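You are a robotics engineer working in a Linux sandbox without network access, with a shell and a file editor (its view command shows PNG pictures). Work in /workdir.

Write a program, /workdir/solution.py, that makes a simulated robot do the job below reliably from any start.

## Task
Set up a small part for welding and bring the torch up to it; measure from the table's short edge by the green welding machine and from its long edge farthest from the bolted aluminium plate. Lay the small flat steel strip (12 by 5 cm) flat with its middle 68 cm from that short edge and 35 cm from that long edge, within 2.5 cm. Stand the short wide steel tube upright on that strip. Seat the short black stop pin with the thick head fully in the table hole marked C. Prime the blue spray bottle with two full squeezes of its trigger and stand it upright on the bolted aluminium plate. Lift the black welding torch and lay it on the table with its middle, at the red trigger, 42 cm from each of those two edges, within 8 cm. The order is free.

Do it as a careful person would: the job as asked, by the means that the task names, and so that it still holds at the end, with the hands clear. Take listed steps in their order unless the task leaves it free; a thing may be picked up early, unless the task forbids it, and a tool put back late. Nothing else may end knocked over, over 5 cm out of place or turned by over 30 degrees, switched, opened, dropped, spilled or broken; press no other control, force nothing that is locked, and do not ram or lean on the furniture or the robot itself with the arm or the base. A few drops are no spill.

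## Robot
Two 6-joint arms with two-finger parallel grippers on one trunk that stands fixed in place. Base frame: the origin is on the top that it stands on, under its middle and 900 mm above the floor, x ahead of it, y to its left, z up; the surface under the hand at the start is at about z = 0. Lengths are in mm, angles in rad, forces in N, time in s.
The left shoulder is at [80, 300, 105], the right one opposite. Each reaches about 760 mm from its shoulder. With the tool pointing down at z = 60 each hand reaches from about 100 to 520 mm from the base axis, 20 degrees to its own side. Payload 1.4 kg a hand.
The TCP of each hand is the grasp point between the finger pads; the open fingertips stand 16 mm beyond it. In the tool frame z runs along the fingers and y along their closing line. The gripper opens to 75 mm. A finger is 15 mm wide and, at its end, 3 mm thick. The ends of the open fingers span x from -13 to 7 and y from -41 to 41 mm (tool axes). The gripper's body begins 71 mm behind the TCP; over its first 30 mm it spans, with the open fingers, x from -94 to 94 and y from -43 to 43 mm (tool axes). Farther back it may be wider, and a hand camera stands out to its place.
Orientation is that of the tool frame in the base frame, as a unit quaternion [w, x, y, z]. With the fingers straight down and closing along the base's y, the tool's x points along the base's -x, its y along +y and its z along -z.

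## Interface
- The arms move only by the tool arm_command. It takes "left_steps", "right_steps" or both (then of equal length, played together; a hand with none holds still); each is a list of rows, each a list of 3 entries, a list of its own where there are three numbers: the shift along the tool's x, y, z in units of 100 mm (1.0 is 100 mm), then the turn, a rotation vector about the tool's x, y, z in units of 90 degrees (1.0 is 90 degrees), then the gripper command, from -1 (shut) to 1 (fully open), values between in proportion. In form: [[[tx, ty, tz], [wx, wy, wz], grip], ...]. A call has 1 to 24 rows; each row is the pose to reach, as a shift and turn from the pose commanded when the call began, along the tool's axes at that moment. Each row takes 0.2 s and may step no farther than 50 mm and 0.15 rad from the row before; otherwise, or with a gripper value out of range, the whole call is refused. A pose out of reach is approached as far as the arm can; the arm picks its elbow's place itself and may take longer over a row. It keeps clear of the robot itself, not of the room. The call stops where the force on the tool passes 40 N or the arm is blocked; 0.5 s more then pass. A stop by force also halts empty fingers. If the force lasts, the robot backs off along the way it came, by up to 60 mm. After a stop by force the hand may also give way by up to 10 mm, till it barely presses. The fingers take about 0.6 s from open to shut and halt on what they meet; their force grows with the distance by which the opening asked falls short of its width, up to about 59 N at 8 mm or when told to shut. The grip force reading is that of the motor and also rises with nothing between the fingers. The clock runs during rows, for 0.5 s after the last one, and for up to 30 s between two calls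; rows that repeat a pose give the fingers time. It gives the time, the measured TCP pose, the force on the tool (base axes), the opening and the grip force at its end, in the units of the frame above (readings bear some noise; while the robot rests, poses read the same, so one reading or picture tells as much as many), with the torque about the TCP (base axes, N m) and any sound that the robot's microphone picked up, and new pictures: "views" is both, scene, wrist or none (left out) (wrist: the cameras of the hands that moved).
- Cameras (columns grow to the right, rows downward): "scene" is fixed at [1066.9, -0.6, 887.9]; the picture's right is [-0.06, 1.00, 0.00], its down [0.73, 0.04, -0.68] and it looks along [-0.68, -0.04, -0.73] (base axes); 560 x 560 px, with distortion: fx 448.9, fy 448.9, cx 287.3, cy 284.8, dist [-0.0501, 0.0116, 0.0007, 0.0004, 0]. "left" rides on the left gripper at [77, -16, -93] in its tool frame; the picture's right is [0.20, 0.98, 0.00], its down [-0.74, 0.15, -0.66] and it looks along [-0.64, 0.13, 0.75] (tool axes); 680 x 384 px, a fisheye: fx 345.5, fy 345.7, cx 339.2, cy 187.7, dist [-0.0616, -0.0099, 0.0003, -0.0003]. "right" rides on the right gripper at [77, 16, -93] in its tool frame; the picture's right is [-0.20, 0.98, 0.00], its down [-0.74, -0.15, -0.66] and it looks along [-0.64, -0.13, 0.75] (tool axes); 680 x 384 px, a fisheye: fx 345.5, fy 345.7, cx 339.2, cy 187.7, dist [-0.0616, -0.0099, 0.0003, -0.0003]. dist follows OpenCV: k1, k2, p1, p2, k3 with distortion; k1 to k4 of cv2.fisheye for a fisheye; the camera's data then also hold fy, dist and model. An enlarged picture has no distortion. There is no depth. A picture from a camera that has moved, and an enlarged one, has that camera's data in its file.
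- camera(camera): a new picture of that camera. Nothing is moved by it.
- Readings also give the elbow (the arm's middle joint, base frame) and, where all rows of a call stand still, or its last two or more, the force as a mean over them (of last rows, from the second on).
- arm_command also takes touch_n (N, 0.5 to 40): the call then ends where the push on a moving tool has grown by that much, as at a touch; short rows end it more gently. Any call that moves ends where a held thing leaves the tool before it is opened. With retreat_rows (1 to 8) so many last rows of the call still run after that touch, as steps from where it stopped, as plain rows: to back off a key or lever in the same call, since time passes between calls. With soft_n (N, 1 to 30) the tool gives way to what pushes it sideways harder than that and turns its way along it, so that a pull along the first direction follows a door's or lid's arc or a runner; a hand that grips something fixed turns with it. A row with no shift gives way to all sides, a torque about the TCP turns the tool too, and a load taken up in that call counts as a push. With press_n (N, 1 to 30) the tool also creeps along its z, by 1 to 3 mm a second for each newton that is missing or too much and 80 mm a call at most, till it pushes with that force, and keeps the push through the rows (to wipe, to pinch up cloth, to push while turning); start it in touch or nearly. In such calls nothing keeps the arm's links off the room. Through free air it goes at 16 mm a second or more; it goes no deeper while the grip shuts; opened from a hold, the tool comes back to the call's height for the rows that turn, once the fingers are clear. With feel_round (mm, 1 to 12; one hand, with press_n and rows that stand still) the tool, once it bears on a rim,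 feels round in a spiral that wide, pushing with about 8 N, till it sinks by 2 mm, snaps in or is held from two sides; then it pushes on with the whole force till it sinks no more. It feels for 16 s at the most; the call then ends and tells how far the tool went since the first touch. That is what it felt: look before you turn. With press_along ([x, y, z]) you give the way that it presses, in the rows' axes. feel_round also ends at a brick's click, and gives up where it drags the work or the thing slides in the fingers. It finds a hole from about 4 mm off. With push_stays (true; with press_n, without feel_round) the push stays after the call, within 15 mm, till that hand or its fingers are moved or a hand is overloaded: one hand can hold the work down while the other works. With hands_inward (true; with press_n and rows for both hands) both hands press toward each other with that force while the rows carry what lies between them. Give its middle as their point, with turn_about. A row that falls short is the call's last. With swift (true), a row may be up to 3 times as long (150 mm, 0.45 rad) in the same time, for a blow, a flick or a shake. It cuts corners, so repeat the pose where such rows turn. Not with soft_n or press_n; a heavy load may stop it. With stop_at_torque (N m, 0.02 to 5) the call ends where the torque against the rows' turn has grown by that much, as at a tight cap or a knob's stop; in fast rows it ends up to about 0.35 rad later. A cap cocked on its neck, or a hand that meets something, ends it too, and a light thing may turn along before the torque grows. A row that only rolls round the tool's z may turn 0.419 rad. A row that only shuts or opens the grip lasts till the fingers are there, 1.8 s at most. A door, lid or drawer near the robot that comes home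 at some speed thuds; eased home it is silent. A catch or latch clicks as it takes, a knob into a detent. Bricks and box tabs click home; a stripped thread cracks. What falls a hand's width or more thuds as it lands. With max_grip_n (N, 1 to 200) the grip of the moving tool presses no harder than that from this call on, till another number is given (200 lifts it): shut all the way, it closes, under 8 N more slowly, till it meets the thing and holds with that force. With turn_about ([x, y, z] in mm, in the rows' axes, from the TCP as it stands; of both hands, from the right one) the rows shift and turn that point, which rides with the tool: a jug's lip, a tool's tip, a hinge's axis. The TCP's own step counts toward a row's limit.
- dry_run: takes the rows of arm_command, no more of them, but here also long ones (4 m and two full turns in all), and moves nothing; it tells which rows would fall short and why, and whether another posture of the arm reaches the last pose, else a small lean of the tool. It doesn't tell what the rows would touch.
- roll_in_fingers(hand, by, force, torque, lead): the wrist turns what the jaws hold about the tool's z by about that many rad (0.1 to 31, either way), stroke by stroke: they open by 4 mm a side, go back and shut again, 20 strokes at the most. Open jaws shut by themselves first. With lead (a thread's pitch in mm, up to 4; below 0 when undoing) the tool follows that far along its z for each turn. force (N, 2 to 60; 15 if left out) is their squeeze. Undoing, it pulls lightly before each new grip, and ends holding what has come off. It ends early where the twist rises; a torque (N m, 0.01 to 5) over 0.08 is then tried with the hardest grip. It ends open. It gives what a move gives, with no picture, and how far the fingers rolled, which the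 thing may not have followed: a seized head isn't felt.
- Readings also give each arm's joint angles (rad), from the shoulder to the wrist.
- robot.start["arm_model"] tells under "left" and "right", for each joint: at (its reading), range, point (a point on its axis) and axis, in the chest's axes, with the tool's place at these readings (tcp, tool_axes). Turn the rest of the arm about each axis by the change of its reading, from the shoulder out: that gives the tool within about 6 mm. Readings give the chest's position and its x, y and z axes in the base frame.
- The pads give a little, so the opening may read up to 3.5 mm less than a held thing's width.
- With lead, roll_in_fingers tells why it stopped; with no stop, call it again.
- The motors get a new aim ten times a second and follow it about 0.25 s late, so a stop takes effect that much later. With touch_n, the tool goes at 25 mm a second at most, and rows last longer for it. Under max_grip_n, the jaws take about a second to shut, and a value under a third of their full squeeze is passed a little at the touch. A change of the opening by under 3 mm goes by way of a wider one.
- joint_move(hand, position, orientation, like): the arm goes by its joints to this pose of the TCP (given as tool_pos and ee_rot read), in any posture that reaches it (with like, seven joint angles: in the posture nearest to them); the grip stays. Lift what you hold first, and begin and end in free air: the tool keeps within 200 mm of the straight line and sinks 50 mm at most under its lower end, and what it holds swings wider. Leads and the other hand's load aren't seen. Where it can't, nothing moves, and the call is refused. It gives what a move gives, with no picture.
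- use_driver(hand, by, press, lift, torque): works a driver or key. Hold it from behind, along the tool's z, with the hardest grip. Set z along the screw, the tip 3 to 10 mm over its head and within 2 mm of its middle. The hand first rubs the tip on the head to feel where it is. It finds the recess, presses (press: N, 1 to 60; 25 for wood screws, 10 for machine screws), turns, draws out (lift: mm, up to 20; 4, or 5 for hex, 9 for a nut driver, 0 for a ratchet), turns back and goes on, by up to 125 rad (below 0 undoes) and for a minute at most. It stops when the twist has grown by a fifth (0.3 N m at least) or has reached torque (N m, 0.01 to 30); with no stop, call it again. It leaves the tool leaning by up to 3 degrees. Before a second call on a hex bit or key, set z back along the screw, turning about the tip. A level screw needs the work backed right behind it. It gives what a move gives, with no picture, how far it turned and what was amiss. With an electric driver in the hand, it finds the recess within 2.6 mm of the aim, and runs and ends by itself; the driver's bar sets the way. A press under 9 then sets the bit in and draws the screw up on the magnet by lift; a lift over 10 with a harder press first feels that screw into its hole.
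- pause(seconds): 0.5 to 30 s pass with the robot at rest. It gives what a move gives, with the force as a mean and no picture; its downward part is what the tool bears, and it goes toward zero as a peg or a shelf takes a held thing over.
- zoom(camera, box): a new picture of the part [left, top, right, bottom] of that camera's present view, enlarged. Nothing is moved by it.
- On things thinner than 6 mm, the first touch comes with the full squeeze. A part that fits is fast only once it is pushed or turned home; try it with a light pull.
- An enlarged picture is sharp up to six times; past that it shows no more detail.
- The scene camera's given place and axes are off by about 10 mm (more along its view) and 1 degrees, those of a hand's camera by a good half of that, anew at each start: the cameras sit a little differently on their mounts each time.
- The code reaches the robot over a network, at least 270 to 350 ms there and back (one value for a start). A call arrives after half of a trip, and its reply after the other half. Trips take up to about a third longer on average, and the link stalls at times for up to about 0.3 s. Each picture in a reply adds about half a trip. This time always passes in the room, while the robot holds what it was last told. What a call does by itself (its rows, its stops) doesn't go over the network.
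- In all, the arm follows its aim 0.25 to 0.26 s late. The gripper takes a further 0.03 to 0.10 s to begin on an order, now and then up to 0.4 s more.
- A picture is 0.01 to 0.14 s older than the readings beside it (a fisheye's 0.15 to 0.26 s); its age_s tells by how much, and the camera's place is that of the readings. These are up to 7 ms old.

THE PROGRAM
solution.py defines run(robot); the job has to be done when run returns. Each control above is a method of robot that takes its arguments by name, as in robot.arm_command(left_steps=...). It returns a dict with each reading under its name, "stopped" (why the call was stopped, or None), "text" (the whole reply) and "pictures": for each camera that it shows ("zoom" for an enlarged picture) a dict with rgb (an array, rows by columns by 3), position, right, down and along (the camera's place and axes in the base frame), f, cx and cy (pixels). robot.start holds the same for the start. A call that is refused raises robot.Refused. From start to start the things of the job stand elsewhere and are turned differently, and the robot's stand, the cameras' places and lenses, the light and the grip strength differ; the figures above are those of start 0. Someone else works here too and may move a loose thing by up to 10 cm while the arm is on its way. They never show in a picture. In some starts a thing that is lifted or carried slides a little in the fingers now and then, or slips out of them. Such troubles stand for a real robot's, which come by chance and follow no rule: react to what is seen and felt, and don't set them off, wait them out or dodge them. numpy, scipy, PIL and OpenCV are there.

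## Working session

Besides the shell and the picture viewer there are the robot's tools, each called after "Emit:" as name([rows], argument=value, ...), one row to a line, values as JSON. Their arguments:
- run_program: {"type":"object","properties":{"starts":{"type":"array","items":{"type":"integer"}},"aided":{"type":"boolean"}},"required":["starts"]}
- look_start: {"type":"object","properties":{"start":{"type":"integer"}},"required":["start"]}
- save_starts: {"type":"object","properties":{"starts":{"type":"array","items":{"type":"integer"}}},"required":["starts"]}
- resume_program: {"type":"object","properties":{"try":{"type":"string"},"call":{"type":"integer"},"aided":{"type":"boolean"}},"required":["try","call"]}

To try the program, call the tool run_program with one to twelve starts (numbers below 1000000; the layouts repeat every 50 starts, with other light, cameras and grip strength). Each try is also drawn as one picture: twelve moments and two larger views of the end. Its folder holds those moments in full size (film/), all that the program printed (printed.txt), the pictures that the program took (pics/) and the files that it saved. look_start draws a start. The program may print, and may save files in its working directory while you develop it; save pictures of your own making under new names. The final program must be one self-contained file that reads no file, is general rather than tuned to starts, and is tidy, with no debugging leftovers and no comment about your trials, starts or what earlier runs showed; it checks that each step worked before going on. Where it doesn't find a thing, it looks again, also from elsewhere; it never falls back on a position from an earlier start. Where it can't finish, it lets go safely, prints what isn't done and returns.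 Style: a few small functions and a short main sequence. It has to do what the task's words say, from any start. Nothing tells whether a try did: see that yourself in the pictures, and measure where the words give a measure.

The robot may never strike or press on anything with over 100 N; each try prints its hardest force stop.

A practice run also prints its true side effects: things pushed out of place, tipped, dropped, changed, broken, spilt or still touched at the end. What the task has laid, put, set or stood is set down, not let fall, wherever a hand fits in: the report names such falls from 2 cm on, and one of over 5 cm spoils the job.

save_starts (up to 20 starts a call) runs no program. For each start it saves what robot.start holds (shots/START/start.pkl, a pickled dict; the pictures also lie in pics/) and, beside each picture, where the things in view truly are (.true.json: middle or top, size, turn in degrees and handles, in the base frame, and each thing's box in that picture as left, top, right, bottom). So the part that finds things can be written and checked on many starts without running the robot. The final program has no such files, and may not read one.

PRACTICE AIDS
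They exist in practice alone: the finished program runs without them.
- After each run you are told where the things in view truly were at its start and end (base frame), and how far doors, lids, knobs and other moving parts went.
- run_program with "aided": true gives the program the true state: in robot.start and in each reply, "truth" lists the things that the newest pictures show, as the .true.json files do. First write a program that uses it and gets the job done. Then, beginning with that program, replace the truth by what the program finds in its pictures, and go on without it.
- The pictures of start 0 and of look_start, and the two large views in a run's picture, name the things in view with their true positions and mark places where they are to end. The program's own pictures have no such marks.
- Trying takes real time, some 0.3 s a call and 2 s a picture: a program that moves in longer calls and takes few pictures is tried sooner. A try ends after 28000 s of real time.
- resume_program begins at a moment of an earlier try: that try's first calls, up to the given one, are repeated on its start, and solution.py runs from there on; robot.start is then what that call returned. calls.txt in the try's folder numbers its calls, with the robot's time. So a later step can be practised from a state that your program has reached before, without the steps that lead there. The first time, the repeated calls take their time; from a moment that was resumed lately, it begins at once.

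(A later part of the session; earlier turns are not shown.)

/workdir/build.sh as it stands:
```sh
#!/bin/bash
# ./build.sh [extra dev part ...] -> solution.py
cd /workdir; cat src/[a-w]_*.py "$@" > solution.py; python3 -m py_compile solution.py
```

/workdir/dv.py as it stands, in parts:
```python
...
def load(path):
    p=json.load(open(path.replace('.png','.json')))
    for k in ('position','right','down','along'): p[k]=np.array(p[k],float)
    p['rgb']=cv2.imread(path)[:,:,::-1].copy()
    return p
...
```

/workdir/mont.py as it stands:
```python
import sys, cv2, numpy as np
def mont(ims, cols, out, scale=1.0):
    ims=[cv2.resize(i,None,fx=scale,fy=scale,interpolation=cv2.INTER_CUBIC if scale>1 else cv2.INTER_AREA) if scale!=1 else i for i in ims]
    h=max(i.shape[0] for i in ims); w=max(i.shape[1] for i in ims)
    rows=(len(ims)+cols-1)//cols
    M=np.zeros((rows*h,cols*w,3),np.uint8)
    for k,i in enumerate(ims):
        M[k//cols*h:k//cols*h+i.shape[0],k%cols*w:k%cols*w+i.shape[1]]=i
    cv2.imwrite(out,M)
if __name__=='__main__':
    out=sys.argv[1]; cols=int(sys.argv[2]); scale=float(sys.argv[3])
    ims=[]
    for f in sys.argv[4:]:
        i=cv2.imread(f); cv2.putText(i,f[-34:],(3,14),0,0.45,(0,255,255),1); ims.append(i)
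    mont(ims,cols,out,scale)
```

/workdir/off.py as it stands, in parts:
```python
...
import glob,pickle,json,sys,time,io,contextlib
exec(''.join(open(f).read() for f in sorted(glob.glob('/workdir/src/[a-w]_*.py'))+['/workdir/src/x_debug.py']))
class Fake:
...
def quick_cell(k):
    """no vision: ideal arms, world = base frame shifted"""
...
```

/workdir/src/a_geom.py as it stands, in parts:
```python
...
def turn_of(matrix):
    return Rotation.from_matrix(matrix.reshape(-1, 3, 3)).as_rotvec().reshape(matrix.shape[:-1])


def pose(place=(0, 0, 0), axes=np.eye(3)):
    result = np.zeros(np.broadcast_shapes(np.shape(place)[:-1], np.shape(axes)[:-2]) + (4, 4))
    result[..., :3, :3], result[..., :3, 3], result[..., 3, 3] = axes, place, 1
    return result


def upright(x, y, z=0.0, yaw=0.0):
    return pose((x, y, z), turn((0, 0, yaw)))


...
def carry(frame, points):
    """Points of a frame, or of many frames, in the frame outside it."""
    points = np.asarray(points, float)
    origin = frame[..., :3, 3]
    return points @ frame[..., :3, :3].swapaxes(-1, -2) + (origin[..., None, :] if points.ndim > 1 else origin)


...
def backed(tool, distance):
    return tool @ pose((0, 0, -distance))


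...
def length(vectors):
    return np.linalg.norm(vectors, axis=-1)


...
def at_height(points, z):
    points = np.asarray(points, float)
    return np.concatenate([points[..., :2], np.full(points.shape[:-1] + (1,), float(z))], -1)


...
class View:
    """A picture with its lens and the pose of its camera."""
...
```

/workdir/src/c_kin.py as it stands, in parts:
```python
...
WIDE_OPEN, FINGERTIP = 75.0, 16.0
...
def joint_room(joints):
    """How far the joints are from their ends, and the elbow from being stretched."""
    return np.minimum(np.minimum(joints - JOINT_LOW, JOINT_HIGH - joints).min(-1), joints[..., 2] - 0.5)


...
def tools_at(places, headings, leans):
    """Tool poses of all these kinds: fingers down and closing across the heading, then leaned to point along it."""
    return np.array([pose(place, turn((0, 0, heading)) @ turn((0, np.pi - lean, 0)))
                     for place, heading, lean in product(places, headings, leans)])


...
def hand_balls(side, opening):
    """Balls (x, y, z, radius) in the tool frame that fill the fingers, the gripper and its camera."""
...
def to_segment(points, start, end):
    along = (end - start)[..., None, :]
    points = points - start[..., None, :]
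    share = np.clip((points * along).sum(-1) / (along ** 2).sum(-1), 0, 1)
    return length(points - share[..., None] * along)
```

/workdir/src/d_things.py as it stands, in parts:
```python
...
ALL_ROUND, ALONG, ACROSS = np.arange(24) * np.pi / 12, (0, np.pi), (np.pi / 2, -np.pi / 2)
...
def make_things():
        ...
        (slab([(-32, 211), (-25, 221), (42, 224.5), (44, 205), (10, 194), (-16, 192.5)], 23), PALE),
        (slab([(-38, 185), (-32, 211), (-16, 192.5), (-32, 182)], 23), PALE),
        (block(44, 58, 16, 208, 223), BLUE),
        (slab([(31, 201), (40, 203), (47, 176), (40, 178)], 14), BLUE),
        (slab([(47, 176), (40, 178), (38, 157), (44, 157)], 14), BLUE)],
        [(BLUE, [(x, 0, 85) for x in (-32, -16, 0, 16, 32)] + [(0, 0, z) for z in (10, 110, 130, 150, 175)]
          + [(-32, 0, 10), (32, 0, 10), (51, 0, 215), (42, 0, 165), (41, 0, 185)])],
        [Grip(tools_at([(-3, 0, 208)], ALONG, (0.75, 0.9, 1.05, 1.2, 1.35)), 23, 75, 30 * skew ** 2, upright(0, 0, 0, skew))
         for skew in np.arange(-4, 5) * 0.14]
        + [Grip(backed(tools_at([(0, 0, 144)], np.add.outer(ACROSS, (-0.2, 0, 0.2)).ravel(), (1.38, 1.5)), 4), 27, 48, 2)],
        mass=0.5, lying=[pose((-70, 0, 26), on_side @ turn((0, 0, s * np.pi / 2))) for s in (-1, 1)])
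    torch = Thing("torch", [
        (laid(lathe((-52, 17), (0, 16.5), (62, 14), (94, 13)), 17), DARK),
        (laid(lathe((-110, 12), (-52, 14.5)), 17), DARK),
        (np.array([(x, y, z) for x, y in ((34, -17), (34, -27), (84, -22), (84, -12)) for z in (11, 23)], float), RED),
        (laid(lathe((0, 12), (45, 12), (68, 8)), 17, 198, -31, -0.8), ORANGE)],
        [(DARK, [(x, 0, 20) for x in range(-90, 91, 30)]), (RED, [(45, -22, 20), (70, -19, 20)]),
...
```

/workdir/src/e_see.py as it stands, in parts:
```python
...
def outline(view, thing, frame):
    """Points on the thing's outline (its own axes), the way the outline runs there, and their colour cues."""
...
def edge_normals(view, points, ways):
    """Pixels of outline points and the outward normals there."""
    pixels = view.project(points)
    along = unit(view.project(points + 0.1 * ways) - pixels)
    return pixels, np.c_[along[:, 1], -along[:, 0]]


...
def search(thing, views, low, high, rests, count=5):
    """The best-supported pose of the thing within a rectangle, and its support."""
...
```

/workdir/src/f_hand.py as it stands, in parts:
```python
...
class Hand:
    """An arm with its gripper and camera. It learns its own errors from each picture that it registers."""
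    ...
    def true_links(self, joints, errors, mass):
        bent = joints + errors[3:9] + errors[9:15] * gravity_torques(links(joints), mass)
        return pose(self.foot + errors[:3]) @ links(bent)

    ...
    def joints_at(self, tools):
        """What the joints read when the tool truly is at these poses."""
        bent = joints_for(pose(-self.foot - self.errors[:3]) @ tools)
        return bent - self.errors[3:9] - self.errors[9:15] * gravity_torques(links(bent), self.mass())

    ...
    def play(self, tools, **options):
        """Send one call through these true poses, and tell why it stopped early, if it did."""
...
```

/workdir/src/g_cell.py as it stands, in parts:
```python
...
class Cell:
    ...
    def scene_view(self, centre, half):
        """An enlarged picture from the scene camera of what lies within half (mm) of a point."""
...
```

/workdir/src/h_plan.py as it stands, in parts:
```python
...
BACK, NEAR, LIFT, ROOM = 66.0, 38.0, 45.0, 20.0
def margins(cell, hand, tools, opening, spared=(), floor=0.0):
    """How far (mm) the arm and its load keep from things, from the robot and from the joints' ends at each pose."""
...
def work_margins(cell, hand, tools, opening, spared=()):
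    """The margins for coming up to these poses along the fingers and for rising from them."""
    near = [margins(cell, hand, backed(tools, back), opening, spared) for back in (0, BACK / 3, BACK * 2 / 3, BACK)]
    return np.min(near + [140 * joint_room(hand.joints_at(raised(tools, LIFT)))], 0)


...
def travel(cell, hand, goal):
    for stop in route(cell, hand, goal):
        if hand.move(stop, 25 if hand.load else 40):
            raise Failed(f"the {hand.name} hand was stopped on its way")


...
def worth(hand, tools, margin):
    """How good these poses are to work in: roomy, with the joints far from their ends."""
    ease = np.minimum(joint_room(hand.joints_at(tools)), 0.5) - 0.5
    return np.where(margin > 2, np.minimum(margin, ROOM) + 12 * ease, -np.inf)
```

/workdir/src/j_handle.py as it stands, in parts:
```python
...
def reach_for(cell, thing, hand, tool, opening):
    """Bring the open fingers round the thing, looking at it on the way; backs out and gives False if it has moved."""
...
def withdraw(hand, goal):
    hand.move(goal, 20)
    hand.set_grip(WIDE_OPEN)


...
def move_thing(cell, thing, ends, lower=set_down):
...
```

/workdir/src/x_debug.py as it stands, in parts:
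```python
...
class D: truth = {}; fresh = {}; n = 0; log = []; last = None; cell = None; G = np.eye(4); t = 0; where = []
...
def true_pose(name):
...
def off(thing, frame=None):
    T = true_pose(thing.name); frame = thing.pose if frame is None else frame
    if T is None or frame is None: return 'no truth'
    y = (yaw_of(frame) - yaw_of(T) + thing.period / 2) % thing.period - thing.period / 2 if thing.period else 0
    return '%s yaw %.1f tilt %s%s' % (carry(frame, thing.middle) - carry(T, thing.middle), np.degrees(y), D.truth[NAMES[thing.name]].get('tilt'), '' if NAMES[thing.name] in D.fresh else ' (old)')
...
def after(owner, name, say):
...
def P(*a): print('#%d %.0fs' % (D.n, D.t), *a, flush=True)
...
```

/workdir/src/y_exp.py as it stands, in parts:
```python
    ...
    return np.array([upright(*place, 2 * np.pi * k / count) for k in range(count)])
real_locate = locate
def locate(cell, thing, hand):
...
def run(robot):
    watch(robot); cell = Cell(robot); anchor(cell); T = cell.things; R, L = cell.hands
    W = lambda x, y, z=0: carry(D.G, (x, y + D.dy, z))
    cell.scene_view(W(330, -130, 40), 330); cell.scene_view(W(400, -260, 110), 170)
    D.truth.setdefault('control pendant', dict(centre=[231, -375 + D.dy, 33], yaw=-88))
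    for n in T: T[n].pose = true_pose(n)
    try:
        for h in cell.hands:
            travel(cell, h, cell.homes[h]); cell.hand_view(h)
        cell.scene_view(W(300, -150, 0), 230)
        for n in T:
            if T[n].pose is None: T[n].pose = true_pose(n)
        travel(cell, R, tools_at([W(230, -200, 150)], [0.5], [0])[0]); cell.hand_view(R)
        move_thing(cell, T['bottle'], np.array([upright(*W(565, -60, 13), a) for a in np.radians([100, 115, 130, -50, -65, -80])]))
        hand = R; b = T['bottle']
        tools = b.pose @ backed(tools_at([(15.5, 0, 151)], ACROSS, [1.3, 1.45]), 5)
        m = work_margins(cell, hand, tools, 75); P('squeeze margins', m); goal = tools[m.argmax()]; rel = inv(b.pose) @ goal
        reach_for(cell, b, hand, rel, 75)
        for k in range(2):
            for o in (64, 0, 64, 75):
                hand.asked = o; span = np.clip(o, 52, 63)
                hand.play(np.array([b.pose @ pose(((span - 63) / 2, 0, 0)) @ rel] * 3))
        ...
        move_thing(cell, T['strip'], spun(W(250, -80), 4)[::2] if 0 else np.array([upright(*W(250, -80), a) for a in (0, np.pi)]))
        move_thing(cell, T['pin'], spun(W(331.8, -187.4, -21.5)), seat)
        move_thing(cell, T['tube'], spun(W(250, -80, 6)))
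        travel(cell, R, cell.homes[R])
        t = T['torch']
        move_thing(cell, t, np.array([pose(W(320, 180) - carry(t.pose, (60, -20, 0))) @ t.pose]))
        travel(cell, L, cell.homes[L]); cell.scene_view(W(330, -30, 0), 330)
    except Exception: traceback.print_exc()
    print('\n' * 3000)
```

```bash
cd /workdir && cat > src/k_steps.py <<'E'


# ---------------------------------------------------------------- the steps of the job

SQUEEZES = backed(tools_at([(15.5, 0, 150)], ACROSS, (1.45, 1.55)), 5)
TRIGGER_OUT, TRIGGER_IN = 63.0, 51.0


def spun(place):
    return np.array([upright(*place, yaw) for yaw in ALL_ROUND])


def best_squeeze(cell, frame):
    """The worth, the hand and the tool pose of the best way to squeeze the trigger of the bottle in this pose."""
    tools, bottle = frame @ SQUEEZES, cell.things["bottle"]
    merits = np.array([worth(hand, tools, work_margins(cell, hand, tools, WIDE_OPEN, (bottle,))) for hand in cell.hands])
    h, k = np.unravel_index(merits.argmax(), merits.shape)
    return merits.max(), cell.hands[h], SQUEEZES[k]


def squeeze(hand, frame, tool):
    """Work the trigger once, with the hand following so that the bottle stays; tells whether it went all the way."""
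    spans = []
    for opening in (TRIGGER_OUT + 2, 0, TRIGGER_OUT + 2, WIDE_OPEN):
        hand.asked = opening
        shift = (np.clip(opening, TRIGGER_IN, TRIGGER_OUT) - TRIGGER_OUT) / 2
        hand.play(np.array([frame @ pose((shift, 0, 0)) @ tool] * 4))
        spans.append(hand.opening)
    return abs(spans[1] - TRIGGER_IN) < 5
E
python3 - <<'E'
p='/workdir/src/y_exp.py'; s=open(p).read()
s=s[s.index('real_locate'):]
a=s.index("        move_thing(cell, T['bottle']"); b=s.index("        for n in T: T[n].pose = true_pose(n)\n        if length")
s='\n\n'+s[:a]+'''        b = T['bottle']; ends = spun(W(575, -45, 13))
        hand = move_thing(cell, b, ends[[best_squeeze(cell, e)[0] > 18 for e in ends]])
        travel(cell, hand, cell.homes[hand])
        for k in range(3):
            m, hand, tool = best_squeeze(cell, b.pose); P('squeeze', m, hand.name)
            if reach_for(cell, b, hand, tool, 75): break
        for k in range(2):
            ok = squeeze(hand, b.pose, tool); cell.scene_view(carry(b.pose, (10, 0, 170)), 90); P('squeezed', ok, off(b))
        withdraw(hand, backed(hand.tool(), BACK)); travel(cell, hand, cell.homes[hand]); cell.scene_view(W(300, -150, 0), 230)
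'''+s[b:]
s=s.replace("print('\\n' * 3000)","print((' ' * 150 + '\\n') * 40)")
open(p,'w').write(s)
p='/workdir/src/d_things.py'; s=open(p).read()
s=s.replace("np.arange(-4, 5) * 0.14","np.arange(-5, 6) * 0.14")
open(p,'w').write(s)
p='/workdir/src/x_debug.py'; s=open(p).read()
s+='''after(Hand, 'play', lambda r, h, *a, **k: h.asked == 0 and not h.load and P('shut', h.opening))
'''
open(p,'w').write(s)
E
./build.sh src/x_debug.py src/y_exp.py
```

```text
(no output)
```

Emit:
run_program(starts=[0], aided=true)

```text
start 0: the program ran to its end; ended at 237 s after 132 calls; force stops 0; side effects: none; picture: runs/012_start0/film.png
truly, at the start (base frame, mm): welding torch middle [404.0, 88.0, 17.0], turned 118.0 degrees; welding table top [300.0, -10.0, 0.0], turned -90.0 degrees; short stop pin middle [230.0, 0.0, 32.0], turned -90.0 degrees; fixture hole marked C top [332.0, -187.0, -22.0], turned -90.0 degrees; steel coupon middle [366.0, -166.0, 3.0], turned 0.0 degrees; tube offcut middle [177.0, -208.0, 15.0], turned -88.0 degrees; anti-spatter spray middle [430.0, -201.0, 112.0], turned -90.0 degrees; anti-spatter spray trigger middle [430.0, -171.0, 180.0], turned to -0.0 degrees (shut 0.0, open 20.0); aluminium adapter plate top [596.0, -26.0, 13.0], turned -90.0 degrees; pendant power switch middle [262.0, -314.0, 64.0], turned to 12.0 degrees (shut -12.0, open 12.0); voltage trim knob middle [222.0, -314.0, 71.0], turned to -0.0 degrees (shut -90.0, open 90.0); pliers handle middle [420.0, 422.0, 125.0], turned to 0.1 degrees (shut 0.0, open 24.0); welding pliers middle [390.0, 430.0, 107.0], turned -13.0 degrees; arc enable button middle [182.0, -324.0, 61.0], slid to -0.0 (shut 0.0, open 2.0); emergency stop button middle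 [262.0, -429.0, 79.0], slid to 0.0 (shut 0.0, open 5.0); control pendant middle [231.0, -375.0, 33.0], turned -88.0 degrees
truly, at the end (base frame, mm): welding torch middle [405.0, 88.0, 17.0], turned 118.0 degrees; welding table top [300.0, -10.0, 0.0], turned -90.0 degrees; short stop pin middle [331.0, -187.0, 10.0], turned -105.0 degrees; fixture hole marked C top [332.0, -187.0, -22.0], turned -90.0 degrees; steel coupon middle [252.0, -78.0, 3.0], turned -90.0 degrees; tube offcut middle [177.0, -208.0, 15.0], turned -88.0 degrees; anti-spatter spray middle [575.0, -22.0, 125.0], turned -115.0 degrees; anti-spatter spray trigger middle [588.0, 6.0, 193.0], turned to -0.0 degrees (shut 0.0, open 20.0); aluminium adapter plate top [596.0, -26.0, 13.0], turned -90.0 degrees; voltage trim knob middle [222.0, -314.0, 71.0], turned to -0.0 degrees (shut -90.0, open 90.0); arc enable button middle [182.0, -324.0, 61.0], slid to -0.0 (shut 0.0, open 2.0); pendant power switch middle [262.0, -314.0, 64.0], turned to 12.0 degrees (shut -12.0, open 12.0); clear button middle [183.0, -359.0, 63.0], slid to -0.0 (shut 0.0, open 2.0); control pendant middle [231.0, -375.0, 33.0], turned -88.0 degrees; welding pliers middle [390.0, 430.0, 107.0], turned -13.0 degrees; pliers handle middle [420.0, 422.0, 125.0], turned to 0.1 degrees (shut 0.0, open 24.0)
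truly, parts that move: anti-spatter spray trigger turns from 0 (shut) to 20 (open) degrees: -0 at the start, -0 to 20 on the way, -0 at the end; pendant power switch turns from -12 (shut) to 12 (open) degrees: 12 at the start, 12 to 12 on the way, 12 at the end; voltage trim knob turns from -90 (shut) to 90 (open) degrees: -0 at the start, -0 to -0 on the way, -0 at the end; pliers handle turns from 0 (shut) to 24 (open) degrees: 0.1 at the start, 0.1 to 0.1 on the way, 0.1 at the end; arc enable button slides from 0 (shut) to 2 (open) mm: -0 at the start, -0 to -0 on the way, -0 at the end; emergency stop button slides from 0 (shut) to 5 (open) mm: 0 at the start, 0 to 0 on the way, 0 at the end; clear button slides from 0 (shut) to 2 (open) mm: -0 at the start, -0 to -0 on the way, -0 at the end; gas test button slides from 0 (shut) to 2 (open) mm: -0 at the start, -0 to -0 on the way, -0 at the end
```

```bash
cd /workdir; grep -v '^ *$' $(ls -d runs/* | tail -1)/printed.txt | cut -c1-170
```

```text
origin error [ 7.2 -5.6  0. ]
#7 15s route via 1
#10 22s grip bottle right w 23 o 75 heading 90 lean 1.05 end [575. -45.  13.] 45
#10 22s route via 1
#13 32s locate bottle 0.5624432549534931 [ 1.7 13.   0. ] yaw 1.5 tilt 0
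#13 32s TRUTH USED [ 1.7 13.   0. ] yaw 1.5 tilt 0
#16 39s locate bottle 0.7556068023160206 [-0.3 -1.9  0. ] yaw -0.7 tilt 0
#19 44s locate bottle 0.8214040586381607 [ 2.6  0.6 -0. ] yaw -0.4 tilt 0
#21 49s shut 23.8
#24 51s held 23.8 None [-0.1 -2.1  1.2] yaw -0.6 tilt 3
#27 58s held 23.8 None [-3.3 -3.5 -0.4] yaw -0.1 tilt 2
   #31 stop: stopped in row 1 (right hand): the force on the tool changed by as muc []
#35 69s locate bottle 0.3228452357801033 [ 0.9 -2.9  6.4] yaw 0.1 tilt 0
#36 75s squeeze 20.0 left
#38 80s locate bottle 0.5227858019692981 [ 7.7 -6.6  6.4] yaw -0.2 tilt 0
#38 80s TRUTH USED [ 7.7 -6.6  6.4] yaw -0.2 tilt 0
#41 84s locate bottle 0.6268329204334125 [ 1.2 -0.2 -0. ] yaw -1.3 tilt 0
#44 89s locate bottle 0.5583446513579047 [-0.7 -1.3 -0. ] yaw 1.8 tilt 0
   #48 heard click
#48 96s shut 47.2
#51 99s squeezed True [-1.7 -4.3 -0. ] yaw -1.2 tilt 0
   #53 heard click
#53 103s shut 51.1
#56 106s squeezed True [-3.7 -8.3 -1. ] yaw -3.2 tilt 1
#60 115s grip strip right w 50 o 70 heading 90 lean 0.00 end [250. -80.   0.] 0
#62 120s locate strip 0.8732081465370327 [ 0.2  0.3 -0. ] yaw -0.1 tilt 0
#66 127s locate strip 0.8730948803622928 [0.3 0.3 0. ] yaw -0.1 tilt 0
#70 132s locate strip 0.8874241623540425 [0.4 1.  0. ] yaw -0.1 tilt 0
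#73 138s shut 49.6
#76 139s held 49.6 None [0.3 0.6 0. ] yaw -0.3 tilt 0
#76 139s route via 1
#80 150s held 49.6 None [-1.4  0.  -0.9] yaw 0.0 tilt 2
#89 162s locate strip 0.8531408880338963 [-0.4 -0.   0.5] yaw 0.3 tilt 0
#89 162s grip pin right w 24.6 o 56 heading 0 lean 0.00 end [ 331.8 -187.4  -21.5] 0
#89 162s route via 1
#92 168s locate pin 0.7268128333469044 [0.5 0.1 0. ] yaw 0.0 tilt 0
#95 173s locate pin 0.7292433904952641 [ 0.6 -0.1  0. ] yaw 0.0 tilt 0
#98 179s locate pin 0.7420716382898515 [ 0.7  0.3 -0. ] yaw 0.0 tilt 0
#100 183s shut 24.1
#103 185s held 24.1 None [-0.   0.8 -0.3] yaw 0.0 tilt 0
#106 192s held 24.1 None [ 1.  -1.1 -0.9] yaw 0.0 tilt 1
   #109 stop: stopped in row 2 (right hand): the force on the tool changed by as muc []
#110 201s lowered [-0.5  0.  -2.9 -0.3  0.   0.1] [4.6, 1.8, 14.0]
#114 205s locate pin 0.7629519826819684 [ 2.6 -0.6 -2.2] yaw 0.0 tilt 0
#114 205s grip tube right w 38 o 64 heading 0 lean 0.00 end [250. -80.   6.] 0
#116 212s locate tube 0.6491429022470526 [-1.2  0.6 -0. ] yaw 0.0 tilt 0
#120 219s locate tube 0.5701757795464963 [-1.4  0.5 -0. ] yaw 0.0 tilt 0
   #121 stop: None [('right hand out of reach, approached as far as the arm can', "row 4 (row 4: the arm would meet the robot's body; short by 3.0 mm and 0.07 rad)")]
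   #122 stop: None [('right hand out of reach, approached as far as the arm can', "row 2 (row 2: the arm would meet the robot's body; short by 4.0 mm and 0.07 rad)")]
   #123 stop: None [('right hand out of reach, approached as far as the arm can', "row 2 (row 2: the arm would meet the robot's body; short by 5.0 mm and 0.07 rad)")]
   #124 stop: None [('right hand out of reach, approached as far as the arm can', "row 2 (row 2: the arm would meet the robot's body; short by 4.0 mm and 0.07 rad)")]
   #125 stop: None [('right hand out of reach, approached as far as the arm can', "row 2 (row 2: the arm would meet the robot's body; short by 5.0 mm and 0.07 rad)")]
#126 227s locate tube 0.5603110286982335 [-0.1  0.3 -0. ] yaw 0.0 tilt 0
   #127 stop: None [('right hand out of reach, approached as far as the arm can', "row 2 (row 2: the arm would meet the robot's body; short by 2.0 mm and 0.052 rad)")]
   #128 stop: None [('right hand out of reach, approached as far as the arm can', "row 2 (row 2: the arm would meet the robot's body; short by 2.0 mm and 0.052 rad)")]
   #129 stop: None [('right hand out of reach, approached as far as the arm can', "row 2 (row 2: the arm would meet the robot's body; short by 3.0 mm and 0.052 rad)")]
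   #130 stop: None [('right hand out of reach, approached as far as the arm can', "row 2 (row 2: the arm would meet the robot's body; short by 2.0 mm and 0.052 rad)")]
   #131 stop: None [('right hand out of reach, approached as far as the arm can', "row 2 (row 2: the arm would meet the robot's body; short by 2.0 mm and 0.052 rad)")]
#132 237s shut 0.0
Traceback (most recent call last):
  File "solution.py", line 1156, in run
    move_thing(cell, T['tube'], spun(W(250, -80, 6)))
    ~~~~~~~~~~^^^^^^^^^^^^^^^^^^^^^^^^^^^^^^^^^^^^^^^
  File "solution.py", line 1008, in move_thing
    hand, grip, end = pick_up(cell, thing, ends)
                      ~~~~~~~^^^^^^^^^^^^^^^^^^^
  File "solution.py", line 978, in pick_up
    raise Failed(f"the fingers missed the {thing.name}")
<run_path>.Failed: the fingers missed the tube
```

```bash
cd /workdir && cat >> off.py <<'E'
from dv import load
from mont import mont
def load_log(run):
    log=pickle.load(open(f'/workdir/runs/{run}/log.pkl','rb'))
    pics=sorted([p for p in glob.glob(f'/workdir/runs/{run}/pics/*.png') if '/000_' not in p],key=lambda p:int(p.split('/')[-1].split('_')[0]))
    if len(pics)!=len(log): print('pics',len(pics),'log',len(log))
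    for e,p in zip(log,pics): e['file']=p
    return log
def view_of(e,masked=True):
    p=load(e['file']); v=View(p); v.rgb=p['rgb']; v.pose=e['pose']
    if masked: v.log[np.unpackbits(e['hidden'])[:v.log[...,0].size].reshape(v.log.shape[:2])>0]=np.nan
    D.truth=e['truth']; D.G=e['G']; D.fresh=e['fresh']; return v
def canvas(v,k=1):
    im=np.uint8(255*(v.rgb/255)**.7)[:,:,::-1].copy(); m=np.isnan(v.log[...,0]); im[m]=im[m]*.6+(60,0,60)
    return cv2.resize(im,None,fx=k,fy=k,interpolation=cv2.INTER_CUBIC)
def draw(im,v,th,F,k=1,col=(0,255,0)):
    p,w,c=outline(v,th,F)[:3]; px,nr=edge_normals(v,carry(F,p),w@F[:3,:3].T)
    for a,n in zip(px,nr):
        if np.isfinite(a+n).all(): a=(a+.5)*k-.5; cv2.line(im,tuple((a*16).astype(int).tolist()),tuple(((a+n*2)*16).astype(int).tolist()),col,1,cv2.LINE_AA,4)
    return im
def label(im,t): cv2.putText(im,str(t),(5,22),0,.7,(0,255,255),2); return im
E
cat > t_log.py <<'E'
from off import *
log=load_log(sys.argv[1]); T=make_things(); ims=[]
want=[int(a) for a in sys.argv[4:]]
for e in log:
    if e['call'] in want or not want:
        v=view_of(e); im=canvas(v)
        for n in sys.argv[2].split(','):
            if n in T and true_pose(n) is not None: draw(im,v,T[n],true_pose(n))
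        ims.append(label(im,'%d %s n%s'%(e['call'],e['hand'],e['hand'] and e['hands'][e['hand']]['n'])))
mont(ims,3 if len(ims)>4 else 2,'viz/a.png',float(sys.argv[3]))
E
python3 t_log.py 012_start0 bottle,tube 0.75 13 16 19 23 35 38 41 44 116 120 126 113
```

```text
(no output)
```

View /workdir/viz/a.png

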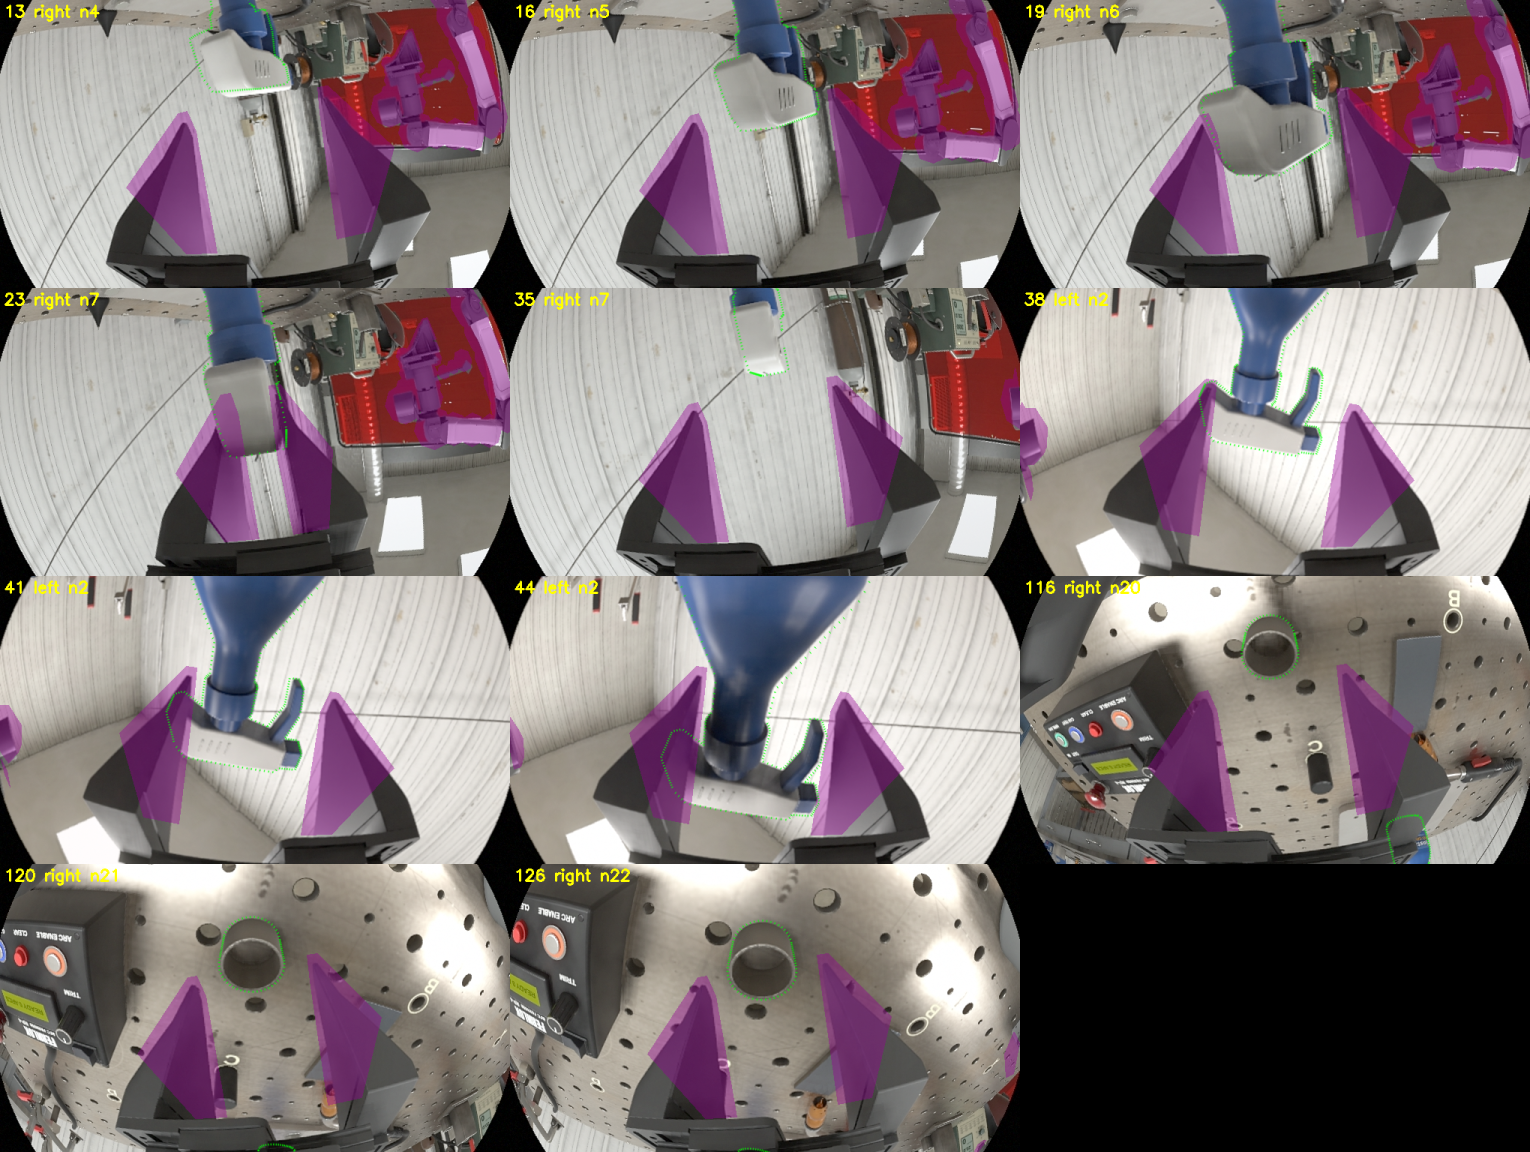

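```bash
cd /workdir
cat > src/z_dry.py <<'E'

import pickle
def run(robot):
    Hand.learn=lambda s,v:v
    h=Hand(robot,'right',np.zeros(3)); out=[]
    cases=[(sw,z,hd,ln) for sw in (0.75,) for z in (22,90,150) for hd in np.radians([-110,-90,-60,-30,0,30,60,90,110]) for ln in (0,0.3,-0.3)]
    cases+=[(sw,22,hd,0) for sw in (0.2,1.2) for hd in np.radians([-90,-45,0,45,90])]
    cases+=[(0.,z,hd,ln) for z,ln in ((144,1.4),(208,.9),(208,1.2),(60,.8)) for hd in np.radians([0,25,-25])]
    for sw,z,hd,ln in cases:
        rs=np.linspace(260,76,24) if ln<.5 else np.linspace(420,144,24)
        T=tools_at([h.foot+(r*np.cos(sw),r*np.sin(sw),z) for r in rs],[sw+hd],[ln])
        steps=inv(h.read)@T
        rows=[[(s[:3,3]/100).tolist(),(turn_of(s[:3,:3])*2/np.pi).tolist(),1] for s in steps]
        try: r=robot.dry_run(right_steps=rows); out.append((sw,z,hd,ln,T,r['text']))
        except robot.Refused as e: out.append((sw,z,hd,ln,T,'refused '+str(e)))
    pickle.dump(out,open('dry.pkl','wb')); print(out[4*3][-1])
E
./build.sh src/z_dry.py
```

```text
(no output)
```

Emit:
run_program(starts=[0], aided=true)

```text
start 0: the program ran to its end; ended at 35 s after 103 calls; force stops 0; side effects: none; picture: runs/013_start0/film.png
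truly, at the start (base frame, mm): welding torch middle [404.0, 88.0, 17.0], turned 118.0 degrees; welding table top [300.0, -10.0, 0.0], turned -90.0 degrees; short stop pin middle [230.0, 0.0, 32.0], turned -90.0 degrees; fixture hole marked C top [332.0, -187.0, -22.0], turned -90.0 degrees; steel coupon middle [366.0, -166.0, 3.0], turned 0.0 degrees; tube offcut middle [177.0, -208.0, 15.0], turned -88.0 degrees; anti-spatter spray middle [430.0, -201.0, 112.0], turned -90.0 degrees; anti-spatter spray trigger middle [430.0, -171.0, 180.0], turned to -0.0 degrees (shut 0.0, open 20.0); aluminium adapter plate top [596.0, -26.0, 13.0], turned -90.0 degrees; pendant power switch middle [262.0, -314.0, 64.0], turned to 12.0 degrees (shut -12.0, open 12.0); voltage trim knob middle [222.0, -314.0, 71.0], turned to -0.0 degrees (shut -90.0, open 90.0); pliers handle middle [420.0, 422.0, 125.0], turned to 0.1 degrees (shut 0.0, open 24.0); welding pliers middle [390.0, 430.0, 107.0], turned -13.0 degrees; arc enable button middle [182.0, -324.0, 61.0], slid to -0.0 (shut 0.0, open 2.0); emergency stop button middle [262.0, -429.0, 79.0], slid to 0.0 (shut 0.0, open 5.0); control pendant middle [231.0, -375.0, 33.0], turned -88.0 degrees
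truly, at the end (base frame, mm): welding torch middle [404.0, 88.0, 17.0], turned 118.0 degrees; welding table top [300.0, -10.0, 0.0], turned -90.0 degrees; short stop pin middle [230.0, 0.0, 32.0], turned -90.0 degrees; fixture hole marked C top [332.0, -187.0, -22.0], turned -90.0 degrees; steel coupon middle [366.0, -166.0, 3.0], turned 0.0 degrees; tube offcut middle [177.0, -208.0, 15.0], turned -88.0 degrees; anti-spatter spray middle [430.0, -201.0, 112.0], turned -90.0 degrees; anti-spatter spray trigger middle [430.0, -171.0, 180.0], turned to -0.0 degrees (shut 0.0, open 20.0); aluminium adapter plate top [596.0, -26.0, 13.0], turned -90.0 degrees; pendant power switch middle [262.0, -314.0, 64.0], turned to 12.0 degrees (shut -12.0, open 12.0); voltage trim knob middle [222.0, -314.0, 71.0], turned to -0.0 degrees (shut -90.0, open 90.0); pliers handle middle [420.0, 422.0, 125.0], turned to 0.1 degrees (shut 0.0, open 24.0); welding pliers middle [390.0, 430.0, 107.0], turned -13.0 degrees; arc enable button middle [182.0, -324.0, 61.0], slid to -0.0 (shut 0.0, open 2.0); emergency stop button middle [262.0, -429.0, 79.0], slid to 0.0 (shut 0.0, open 5.0); control pendant middle [231.0, -375.0, 33.0], turned -88.0 degrees
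truly, parts that move: anti-spatter spray trigger turns from 0 (shut) to 20 (open) degrees: -0 at the start, -0 to -0 on the way, -0 at the end; pendant power switch turns from -12 (shut) to 12 (open) degrees: 12 at the start, 12 to 12 on the way, 12 at the end; voltage trim knob turns from -90 (shut) to 90 (open) degrees: -0 at the start, -0 to -0 on the way, -0 at the end; pliers handle turns from 0 (shut) to 24 (open) degrees: 0.1 at the start, 0.1 to 0.1 on the way, 0.1 at the end; arc enable button slides from 0 (shut) to 2 (open) mm: -0 at the start, -0 to -0 on the way, -0 at the end; emergency stop button slides from 0 (shut) to 5 (open) mm: 0 at the start, 0 to 0 on the way, 0 at the end
right hand would fall short: row 14, 15, 16, 17, 18, 19, 20, 21, 22, 23, 24 (row 14: the arm would meet the robot's body; short by 7.0 mm and 0.0 rad; no clear posture reaches the last pose from here)
```

```bash
cd /workdir && cat > t_dry.py <<'E'
from off import *
import re
c=quick_cell(0); h=c.hands[0]
for t in c.things.values(): t.pose=None
for sw,z,hd,ln,T,text in pickle.load(open('runs/013_start0/dry.pkl','rb')):
    m=re.search(r'row (\d+): ([^;]*); short by ([\d.]+) mm and ([\d.]+)',text); k=int(m.group(1))-1 if m else 23
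    r=length(T[:,:2,3]-h.foot[:2]); q=h.joints_at(T); mg=margins(c,h,T,75); fr=h.true_links(q,h.errors,0)
    B=hand_balls(-1,75); own=carry(T,B[:,:3]); sh,el=fr[:,0,:3,3],fr[:,1,:3,3]
    base=(to_segment(own,at_height(fr[:,0,:3,3]*0+h.foot,0),at_height(fr[:,0,:3,3]*0+h.foot,105))-B[:,3]); up=(to_segment(own,sh,el)-B[:,3])
    if joint_room(q)[0]>0 and (not m or 'body' in m.group(2)):
        print('sw%.1f z%3d h%4.0f l%4.1f  r%4.0f %s room %.2f  mg %4.0f base %3.0f(%d) up %3.0f(%d) q'%(sw,z,np.degrees(hd),ln,r[k],m and m.group(3),joint_room(q)[k],mg[k],base[k].min(),base[k].argmin(),up[k].min(),up[k].argmin()),q[k])
E
python3 t_dry.py
```

```text
sw0.8 z 22 h-110 l 0.0  r 132 7.0 room 0.42  mg   -9 base  61(70) up  49(71) q [ 0.4 -0.6  2.6  1.1  0.   1.6]
sw0.8 z 22 h-110 l 0.3  r 132 5.0 room 0.07  mg   -9 base  60(70) up  44(70) q [ 0.8 -0.5  2.6  1.2  0.3  2. ]
sw0.8 z 22 h-110 l-0.3  r 124 12.0 room 0.37  mg  -16 base  52(71) up  50(71) q [ 0.  -0.5  2.7  1.  -0.3  1.2]
sw0.8 z 22 h -90 l 0.0  r 124 8.0 room 0.43  mg   -9 base  60(72) up  49(72) q [ 0.4 -0.5  2.6  1.   0.   1.2]
sw0.8 z 22 h -90 l 0.3  r 124 10.0 room 0.42  mg  -10 base  60(72) up  47(71) q [ 0.8 -0.6  2.6  1.1  0.3  1.6]
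sw0.8 z 22 h -90 l-0.3  r 124 3.0 room 0.46  mg   -6 base  63(72) up  54(72) q [ 0.1 -0.3  2.6  1.  -0.2  0.9]
sw0.8 z 22 h -60 l 0.0  r 116 3.0 room 0.46  mg   -2 base  68(72) up  55(72) q [ 0.5 -0.5  2.6  1.   0.   0.8]
sw0.8 z 22 h -60 l 0.3  r 124 9.0 room 0.40  mg   -5 base  64(72) up  53(72) q [ 0.8 -0.6  2.6  1.   0.3  1.1]
sw0.8 z 22 h -60 l-0.3  r  92 5.0 room 0.45  mg  -15 base  53(25) up  51(72) q [ 0.2 -0.2  2.6  1.1 -0.1  0.5]
sw0.8 z 22 h -30 l 0.0  r  84 4.0 room 0.41  mg  -16 base  37(0) up  34(0) q [ 0.6 -0.6  2.6  1.1  0.   0.3]
sw0.8 z 22 h -30 l 0.3  r 116 6.0 room 0.36  mg   -6 base  52(0) up  44(1) q [ 0.8 -0.7  2.7  0.9  0.2  0.5]
sw0.8 z 22 h -30 l-0.3  r  76 3.0 room 0.42  mg  -21 base  43(0) up  29(0) q [ 0.5 -0.2  2.5  1.1 -0.1  0.2]
sw0.8 z 22 h   0 l 0.0  r 156 7.0 room 0.62  mg  -11 base  58(0) up  39(0) q [ 0.8 -0.2  2.4  0.9 -0.   0. ]
sw0.8 z 22 h   0 l 0.3  r 188 10.0 room 0.51  mg   -4 base  65(0) up  48(0) q [ 0.8 -0.4  2.5  0.7 -0.   0. ]
sw0.8 z 22 h   0 l-0.3  r 124 5.0 room 0.45  mg  -13 base  62(0) up  37(0) q [0.8 0.  2.4 1.1 0.  0. ]
sw0.8 z 22 h  30 l 0.0  r 148 8.0 room 0.59  mg  -12 base  55(0) up  38(0) q [ 0.9 -0.3  2.5  0.9 -0.  -0.4]
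sw0.8 z 22 h  30 l 0.3  r 172 4.0 room 0.48  mg   -5 base  62(0) up  46(0) q [ 0.7 -0.4  2.6  0.8 -0.2 -0.5]
sw0.8 z 22 h  30 l-0.3  r 124 9.0 room 0.46  mg  -14 base  60(0) up  36(0) q [ 1.  -0.   2.4  1.1  0.1 -0.3]
sw0.8 z 22 h  60 l 0.0  r 124 10.0 room 0.48  mg    5 base  71(0) up  61(0) q [ 1.  -0.4  2.6  1.  -0.  -0.8]
sw0.8 z 22 h  60 l 0.3  r 124 9.0 room 0.40  mg   -5 base  64(76) up  53(76) q [ 0.7 -0.6  2.6  1.  -0.3 -1.1]
sw0.8 z 22 h  60 l-0.3  r 124 10.0 room 0.48  mg   10 base  75(0) up  60(0) q [ 1.2 -0.1  2.5  1.1  0.2 -0.6]
sw0.8 z 22 h  90 l 0.0  r 140 7.0 room 0.47  mg    6 base  76(76) up  63(76) q [ 1.1 -0.4  2.6  1.  -0.  -1.3]
sw0.8 z 22 h  90 l 0.3  r 132 6.0 room 0.42  mg   -2 base  68(76) up  54(75) q [ 0.7 -0.5  2.6  1.1 -0.3 -1.6]
sw0.8 z 22 h  90 l-0.3  r 148 3.0 room 0.52  mg   17 base  86(76) up  75(76) q [ 1.3 -0.2  2.5  1.   0.3 -1. ]
sw0.8 z 22 h 110 l 0.0  r 148 9.0 room 0.43  mg    5 base  75(74) up  62(74) q [ 1.  -0.5  2.6  1.  -0.  -1.6]
sw0.8 z 22 h 110 l 0.3  r 132 8.0 room 0.07  mg   -9 base  60(74) up  44(74) q [ 0.7 -0.5  2.6  1.2 -0.3 -2. ]
sw0.8 z 22 h 110 l-0.3  r 172 9.0 room 0.47  mg   20 base  98(74) up  88(75) q [ 1.3 -0.3  2.6  0.9  0.3 -1.4]
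sw0.8 z 90 h-110 l 0.0  r 116 10.0 room 0.13  mg  -11 base  56(71) up  39(62) q [ 0.4 -0.7  2.4  1.4  0.   1.5]
sw0.8 z 90 h-110 l 0.3  r 108 10.0 room 0.02  mg  -13 base  55(53) up  37(53) q [ 0.8 -0.6  2.4  1.5  0.3  2. ]
sw0.8 z 90 h-110 l-0.3  r 124 7.0 room 0.17  mg  -10 base  57(71) up  40(71) q [ 0.  -0.5  2.4  1.4 -0.3  1.2]
sw0.8 z 90 h -90 l 0.0  r 108 10.0 room 0.16  mg  -11 base  55(72) up  39(72) q [ 0.4 -0.6  2.4  1.4  0.   1.2]
sw0.8 z 90 h -90 l 0.3  r 108 11.0 room 0.10  mg  -12 base  55(72) up  38(64) q [ 0.8 -0.7  2.4  1.4  0.3  1.6]
sw0.8 z 90 h -90 l-0.3  r 108 8.0 room 0.14  mg  -11 base  56(72) up  39(72) q [ 0.1 -0.4  2.4  1.4 -0.2  0.8]
sw0.8 z 90 h -60 l 0.0  r 108 3.0 room 0.20  mg   -3 base  67(64) up  47(56) q [ 0.5 -0.5  2.4  1.3  0.   0.8]
sw0.8 z 90 h -60 l 0.3  r 108 9.0 room 0.21  mg   -8 base  58(72) up  42(64) q [ 0.8 -0.7  2.4  1.3  0.3  1.1]
sw0.8 z 90 h -60 l-0.3  r 100 6.0 room 0.14  mg   -8 base  61(25) up  45(47) q [ 0.3 -0.3  2.3  1.4 -0.2  0.5]
sw0.8 z 90 h -30 l 0.0  r  76 9.0 room 0.15  mg   -9 base  59(25) up  41(47) q [ 0.6 -0.6  2.4  1.4  0.   0.3]
sw0.8 z 90 h -30 l 0.3  r  84 6.0 room 0.21  mg   -6 base  58(64) up  44(56) q [ 0.8 -0.9  2.5  1.3  0.2  0.6]
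sw0.8 z 90 h -30 l-0.3  r  76 9.0 room 0.10  mg  -14 base  55(25) up  42(0) q [ 0.5 -0.3  2.3  1.4 -0.1  0.2]
sw0.8 z 90 h   0 l 0.0  r 108 5.0 room 0.24  mg  -24 base  64(0) up  26(0) q [ 0.8 -0.5  2.3  1.3 -0.   0. ]
sw0.8 z 90 h   0 l 0.3  r 156 8.0 room 0.47  mg  -13 base  54(0) up  37(0) q [ 0.7 -0.6  2.4  1.1 -0.  -0. ]
sw0.8 z 90 h   0 l-0.3  r  84 7.0 room 0.11  mg  -26 base  83(25) up  24(0) q [ 0.8 -0.3  2.3  1.4  0.   0. ]
sw0.8 z 90 h  30 l 0.0  r  92 9.0 room 0.20  mg  -27 base  63(0) up  23(0) q [ 0.9 -0.6  2.4  1.3 -0.  -0.4]
sw0.8 z 90 h  30 l 0.3  r 132 8.0 room 0.37  mg  -14 base  51(0) up  36(0) q [ 0.7 -0.7  2.4  1.2 -0.2 -0.5]
sw0.8 z 90 h  30 l-0.3  r  84 7.0 room 0.11  mg  -28 base  62(28) up  22(0) q [ 1.  -0.3  2.3  1.4  0.1 -0.2]
sw0.8 z 90 h  60 l 0.0  r 100 11.0 room 0.19  mg  -10 base  60(60) up  40(60) q [ 1.1 -0.6  2.4  1.3 -0.  -0.7]
sw0.8 z 90 h  60 l 0.3  r 108 10.0 room 0.21  mg   -8 base  58(76) up  42(68) q [ 0.7 -0.7  2.4  1.3 -0.3 -1.1]
sw0.8 z 90 h  60 l-0.3  r 100 4.0 room 0.14  mg   -8 base  61(28) up  45(52) q [ 1.2 -0.3  2.3  1.4  0.2 -0.5]
sw0.8 z 90 h  90 l 0.0  r 108 9.0 room 0.16  mg  -11 base  55(76) up  39(76) q [ 1.1 -0.6  2.4  1.4 -0.  -1.2]
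sw0.8 z 90 h  90 l 0.3  r 108 10.0 room 0.10  mg  -12 base  55(76) up  38(68) q [ 0.7 -0.7  2.4  1.4 -0.3 -1.6]
sw0.8 z 90 h  90 l-0.3  r 108 8.0 room 0.14  mg  -11 base  56(76) up  39(76) q [ 1.4 -0.4  2.4  1.4  0.2 -0.8]
sw0.8 z 90 h 110 l 0.0  r 116 10.0 room 0.13  mg  -11 base  56(75) up  39(66) q [ 1.1 -0.7  2.4  1.4 -0.  -1.5]
sw0.8 z 90 h 110 l 0.3  r 116 4.0 room 0.05  mg   -6 base  62(65) up  44(57) q [ 0.7 -0.6  2.4  1.5 -0.3 -2. ]
sw0.8 z 90 h 110 l-0.3  r 124 5.0 room 0.17  mg  -10 base  57(75) up  40(75) q [ 1.5 -0.5  2.4  1.4  0.3 -1.2]
sw0.8 z150 h -30 l 0.3  r  76 None room 0.00  mg    0 base  70(25) up  56(25) q [ 0.8 -0.8  2.2  1.5  0.2  0.6]
sw0.8 z150 h   0 l 0.3  r  76 None room 0.04  mg  -16 base  88(25) up  34(0) q [ 0.8 -0.9  2.2  1.5 -0.   0. ]
sw0.8 z150 h  30 l 0.3  r  76 None room 0.00  mg   -3 base  70(28) up  47(0) q [ 0.7 -0.8  2.2  1.5 -0.2 -0.6]
sw0.2 z 22 h -90 l 0.0  r 124 7.0 room 0.43  mg   -9 base  60(72) up  49(72) q [-0.1 -0.5  2.6  1.   0.   1.2]
sw0.2 z 22 h -45 l 0.0  r  92 10.0 room 0.42  mg   -9 base  59(72) up  44(19) q [-0.  -0.5  2.6  1.1  0.   0.5]
sw0.2 z 22 h   0 l 0.0  r 156 7.0 room 0.62  mg  -11 base  58(0) up  39(0) q [ 0.2 -0.2  2.4  0.9 -0.  -0. ]
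sw0.2 z 22 h  45 l 0.0  r 116 9.0 room 0.48  mg  -14 base  45(0) up  36(0) q [ 0.4 -0.4  2.6  1.  -0.  -0.6]
sw0.2 z 22 h  90 l 0.0  r 124 4.0 room 0.43  mg   -9 base  60(76) up  49(76) q [ 0.5 -0.5  2.6  1.  -0.  -1.2]
sw1.2 z 22 h -90 l 0.0  r 156 4.0 room 0.51  mg   20 base  92(72) up  78(72) q [ 0.9 -0.4  2.5  1.   0.   1.3]
sw1.2 z 22 h -45 l 0.0  r  92 8.0 room 0.42  mg   -9 base  59(72) up  44(19) q [ 1.  -0.5  2.6  1.1  0.   0.5]
sw1.2 z 22 h   0 l 0.0  r 156 7.0 room 0.62  mg  -11 base  58(0) up  39(0) q [ 1.2 -0.2  2.4  0.9  0.   0. ]
sw1.2 z 22 h  45 l 0.0  r 148 4.0 room 0.57  mg    7 base  71(0) up  57(0) q [ 1.4 -0.3  2.5  0.9 -0.  -0.6]
sw1.2 z 22 h  90 l 0.0  r 156 7.0 room 0.51  mg   20 base  92(76) up  78(76) q [ 1.5 -0.4  2.5  1.  -0.  -1.3]
sw0.0 z144 h  25 l 1.4  r 180 14.0 room 0.15  mg   -3 base  61(0) up  50(0) q [-1.  -1.   2.7  1.  -1.4 -1.1]
sw0.0 z208 h   0 l 0.9  r 144 None room 0.41  mg   18 base  82(0) up  68(0) q [ 0.  -1.1  2.2  1.1 -0.   0. ]
sw0.0 z208 h  25 l 0.9  r 144 None room 0.12  mg   16 base  88(0) up  71(0) q [-0.7 -0.9  2.1  1.4 -0.8 -0.9]
sw0.0 z208 h -25 l 0.9  r 144 None room 0.12  mg   16 base 105(0) up  92(0) q [ 0.7 -0.9  2.1  1.4  0.8  0.9]
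sw0.0 z208 h   0 l 1.2  r 144 None room 0.15  mg   -5 base  50(0) up  45(0) q [ 0.  -1.4  2.4  0.9 -0.   0. ]
sw0.0 z 60 h   0 l 0.8  r 204 13.0 room 0.29  mg   -8 base  62(0) up  51(0) q [ 0.  -0.9  2.8  0.5 -0.   0. ]
sw0.0 z 60 h  25 l 0.8  r 192 8.0 room 0.34  mg   -8 base  61(0) up  51(0) q [-0.3 -0.9  2.7  0.6 -0.5 -0.6]
sw0.0 z 60 h -25 l 0.8  r 144 None room 0.33  mg  -12 base  55(0) up  42(1) q [ 0.5 -1.1  2.7  1.   0.6  0.8]
```

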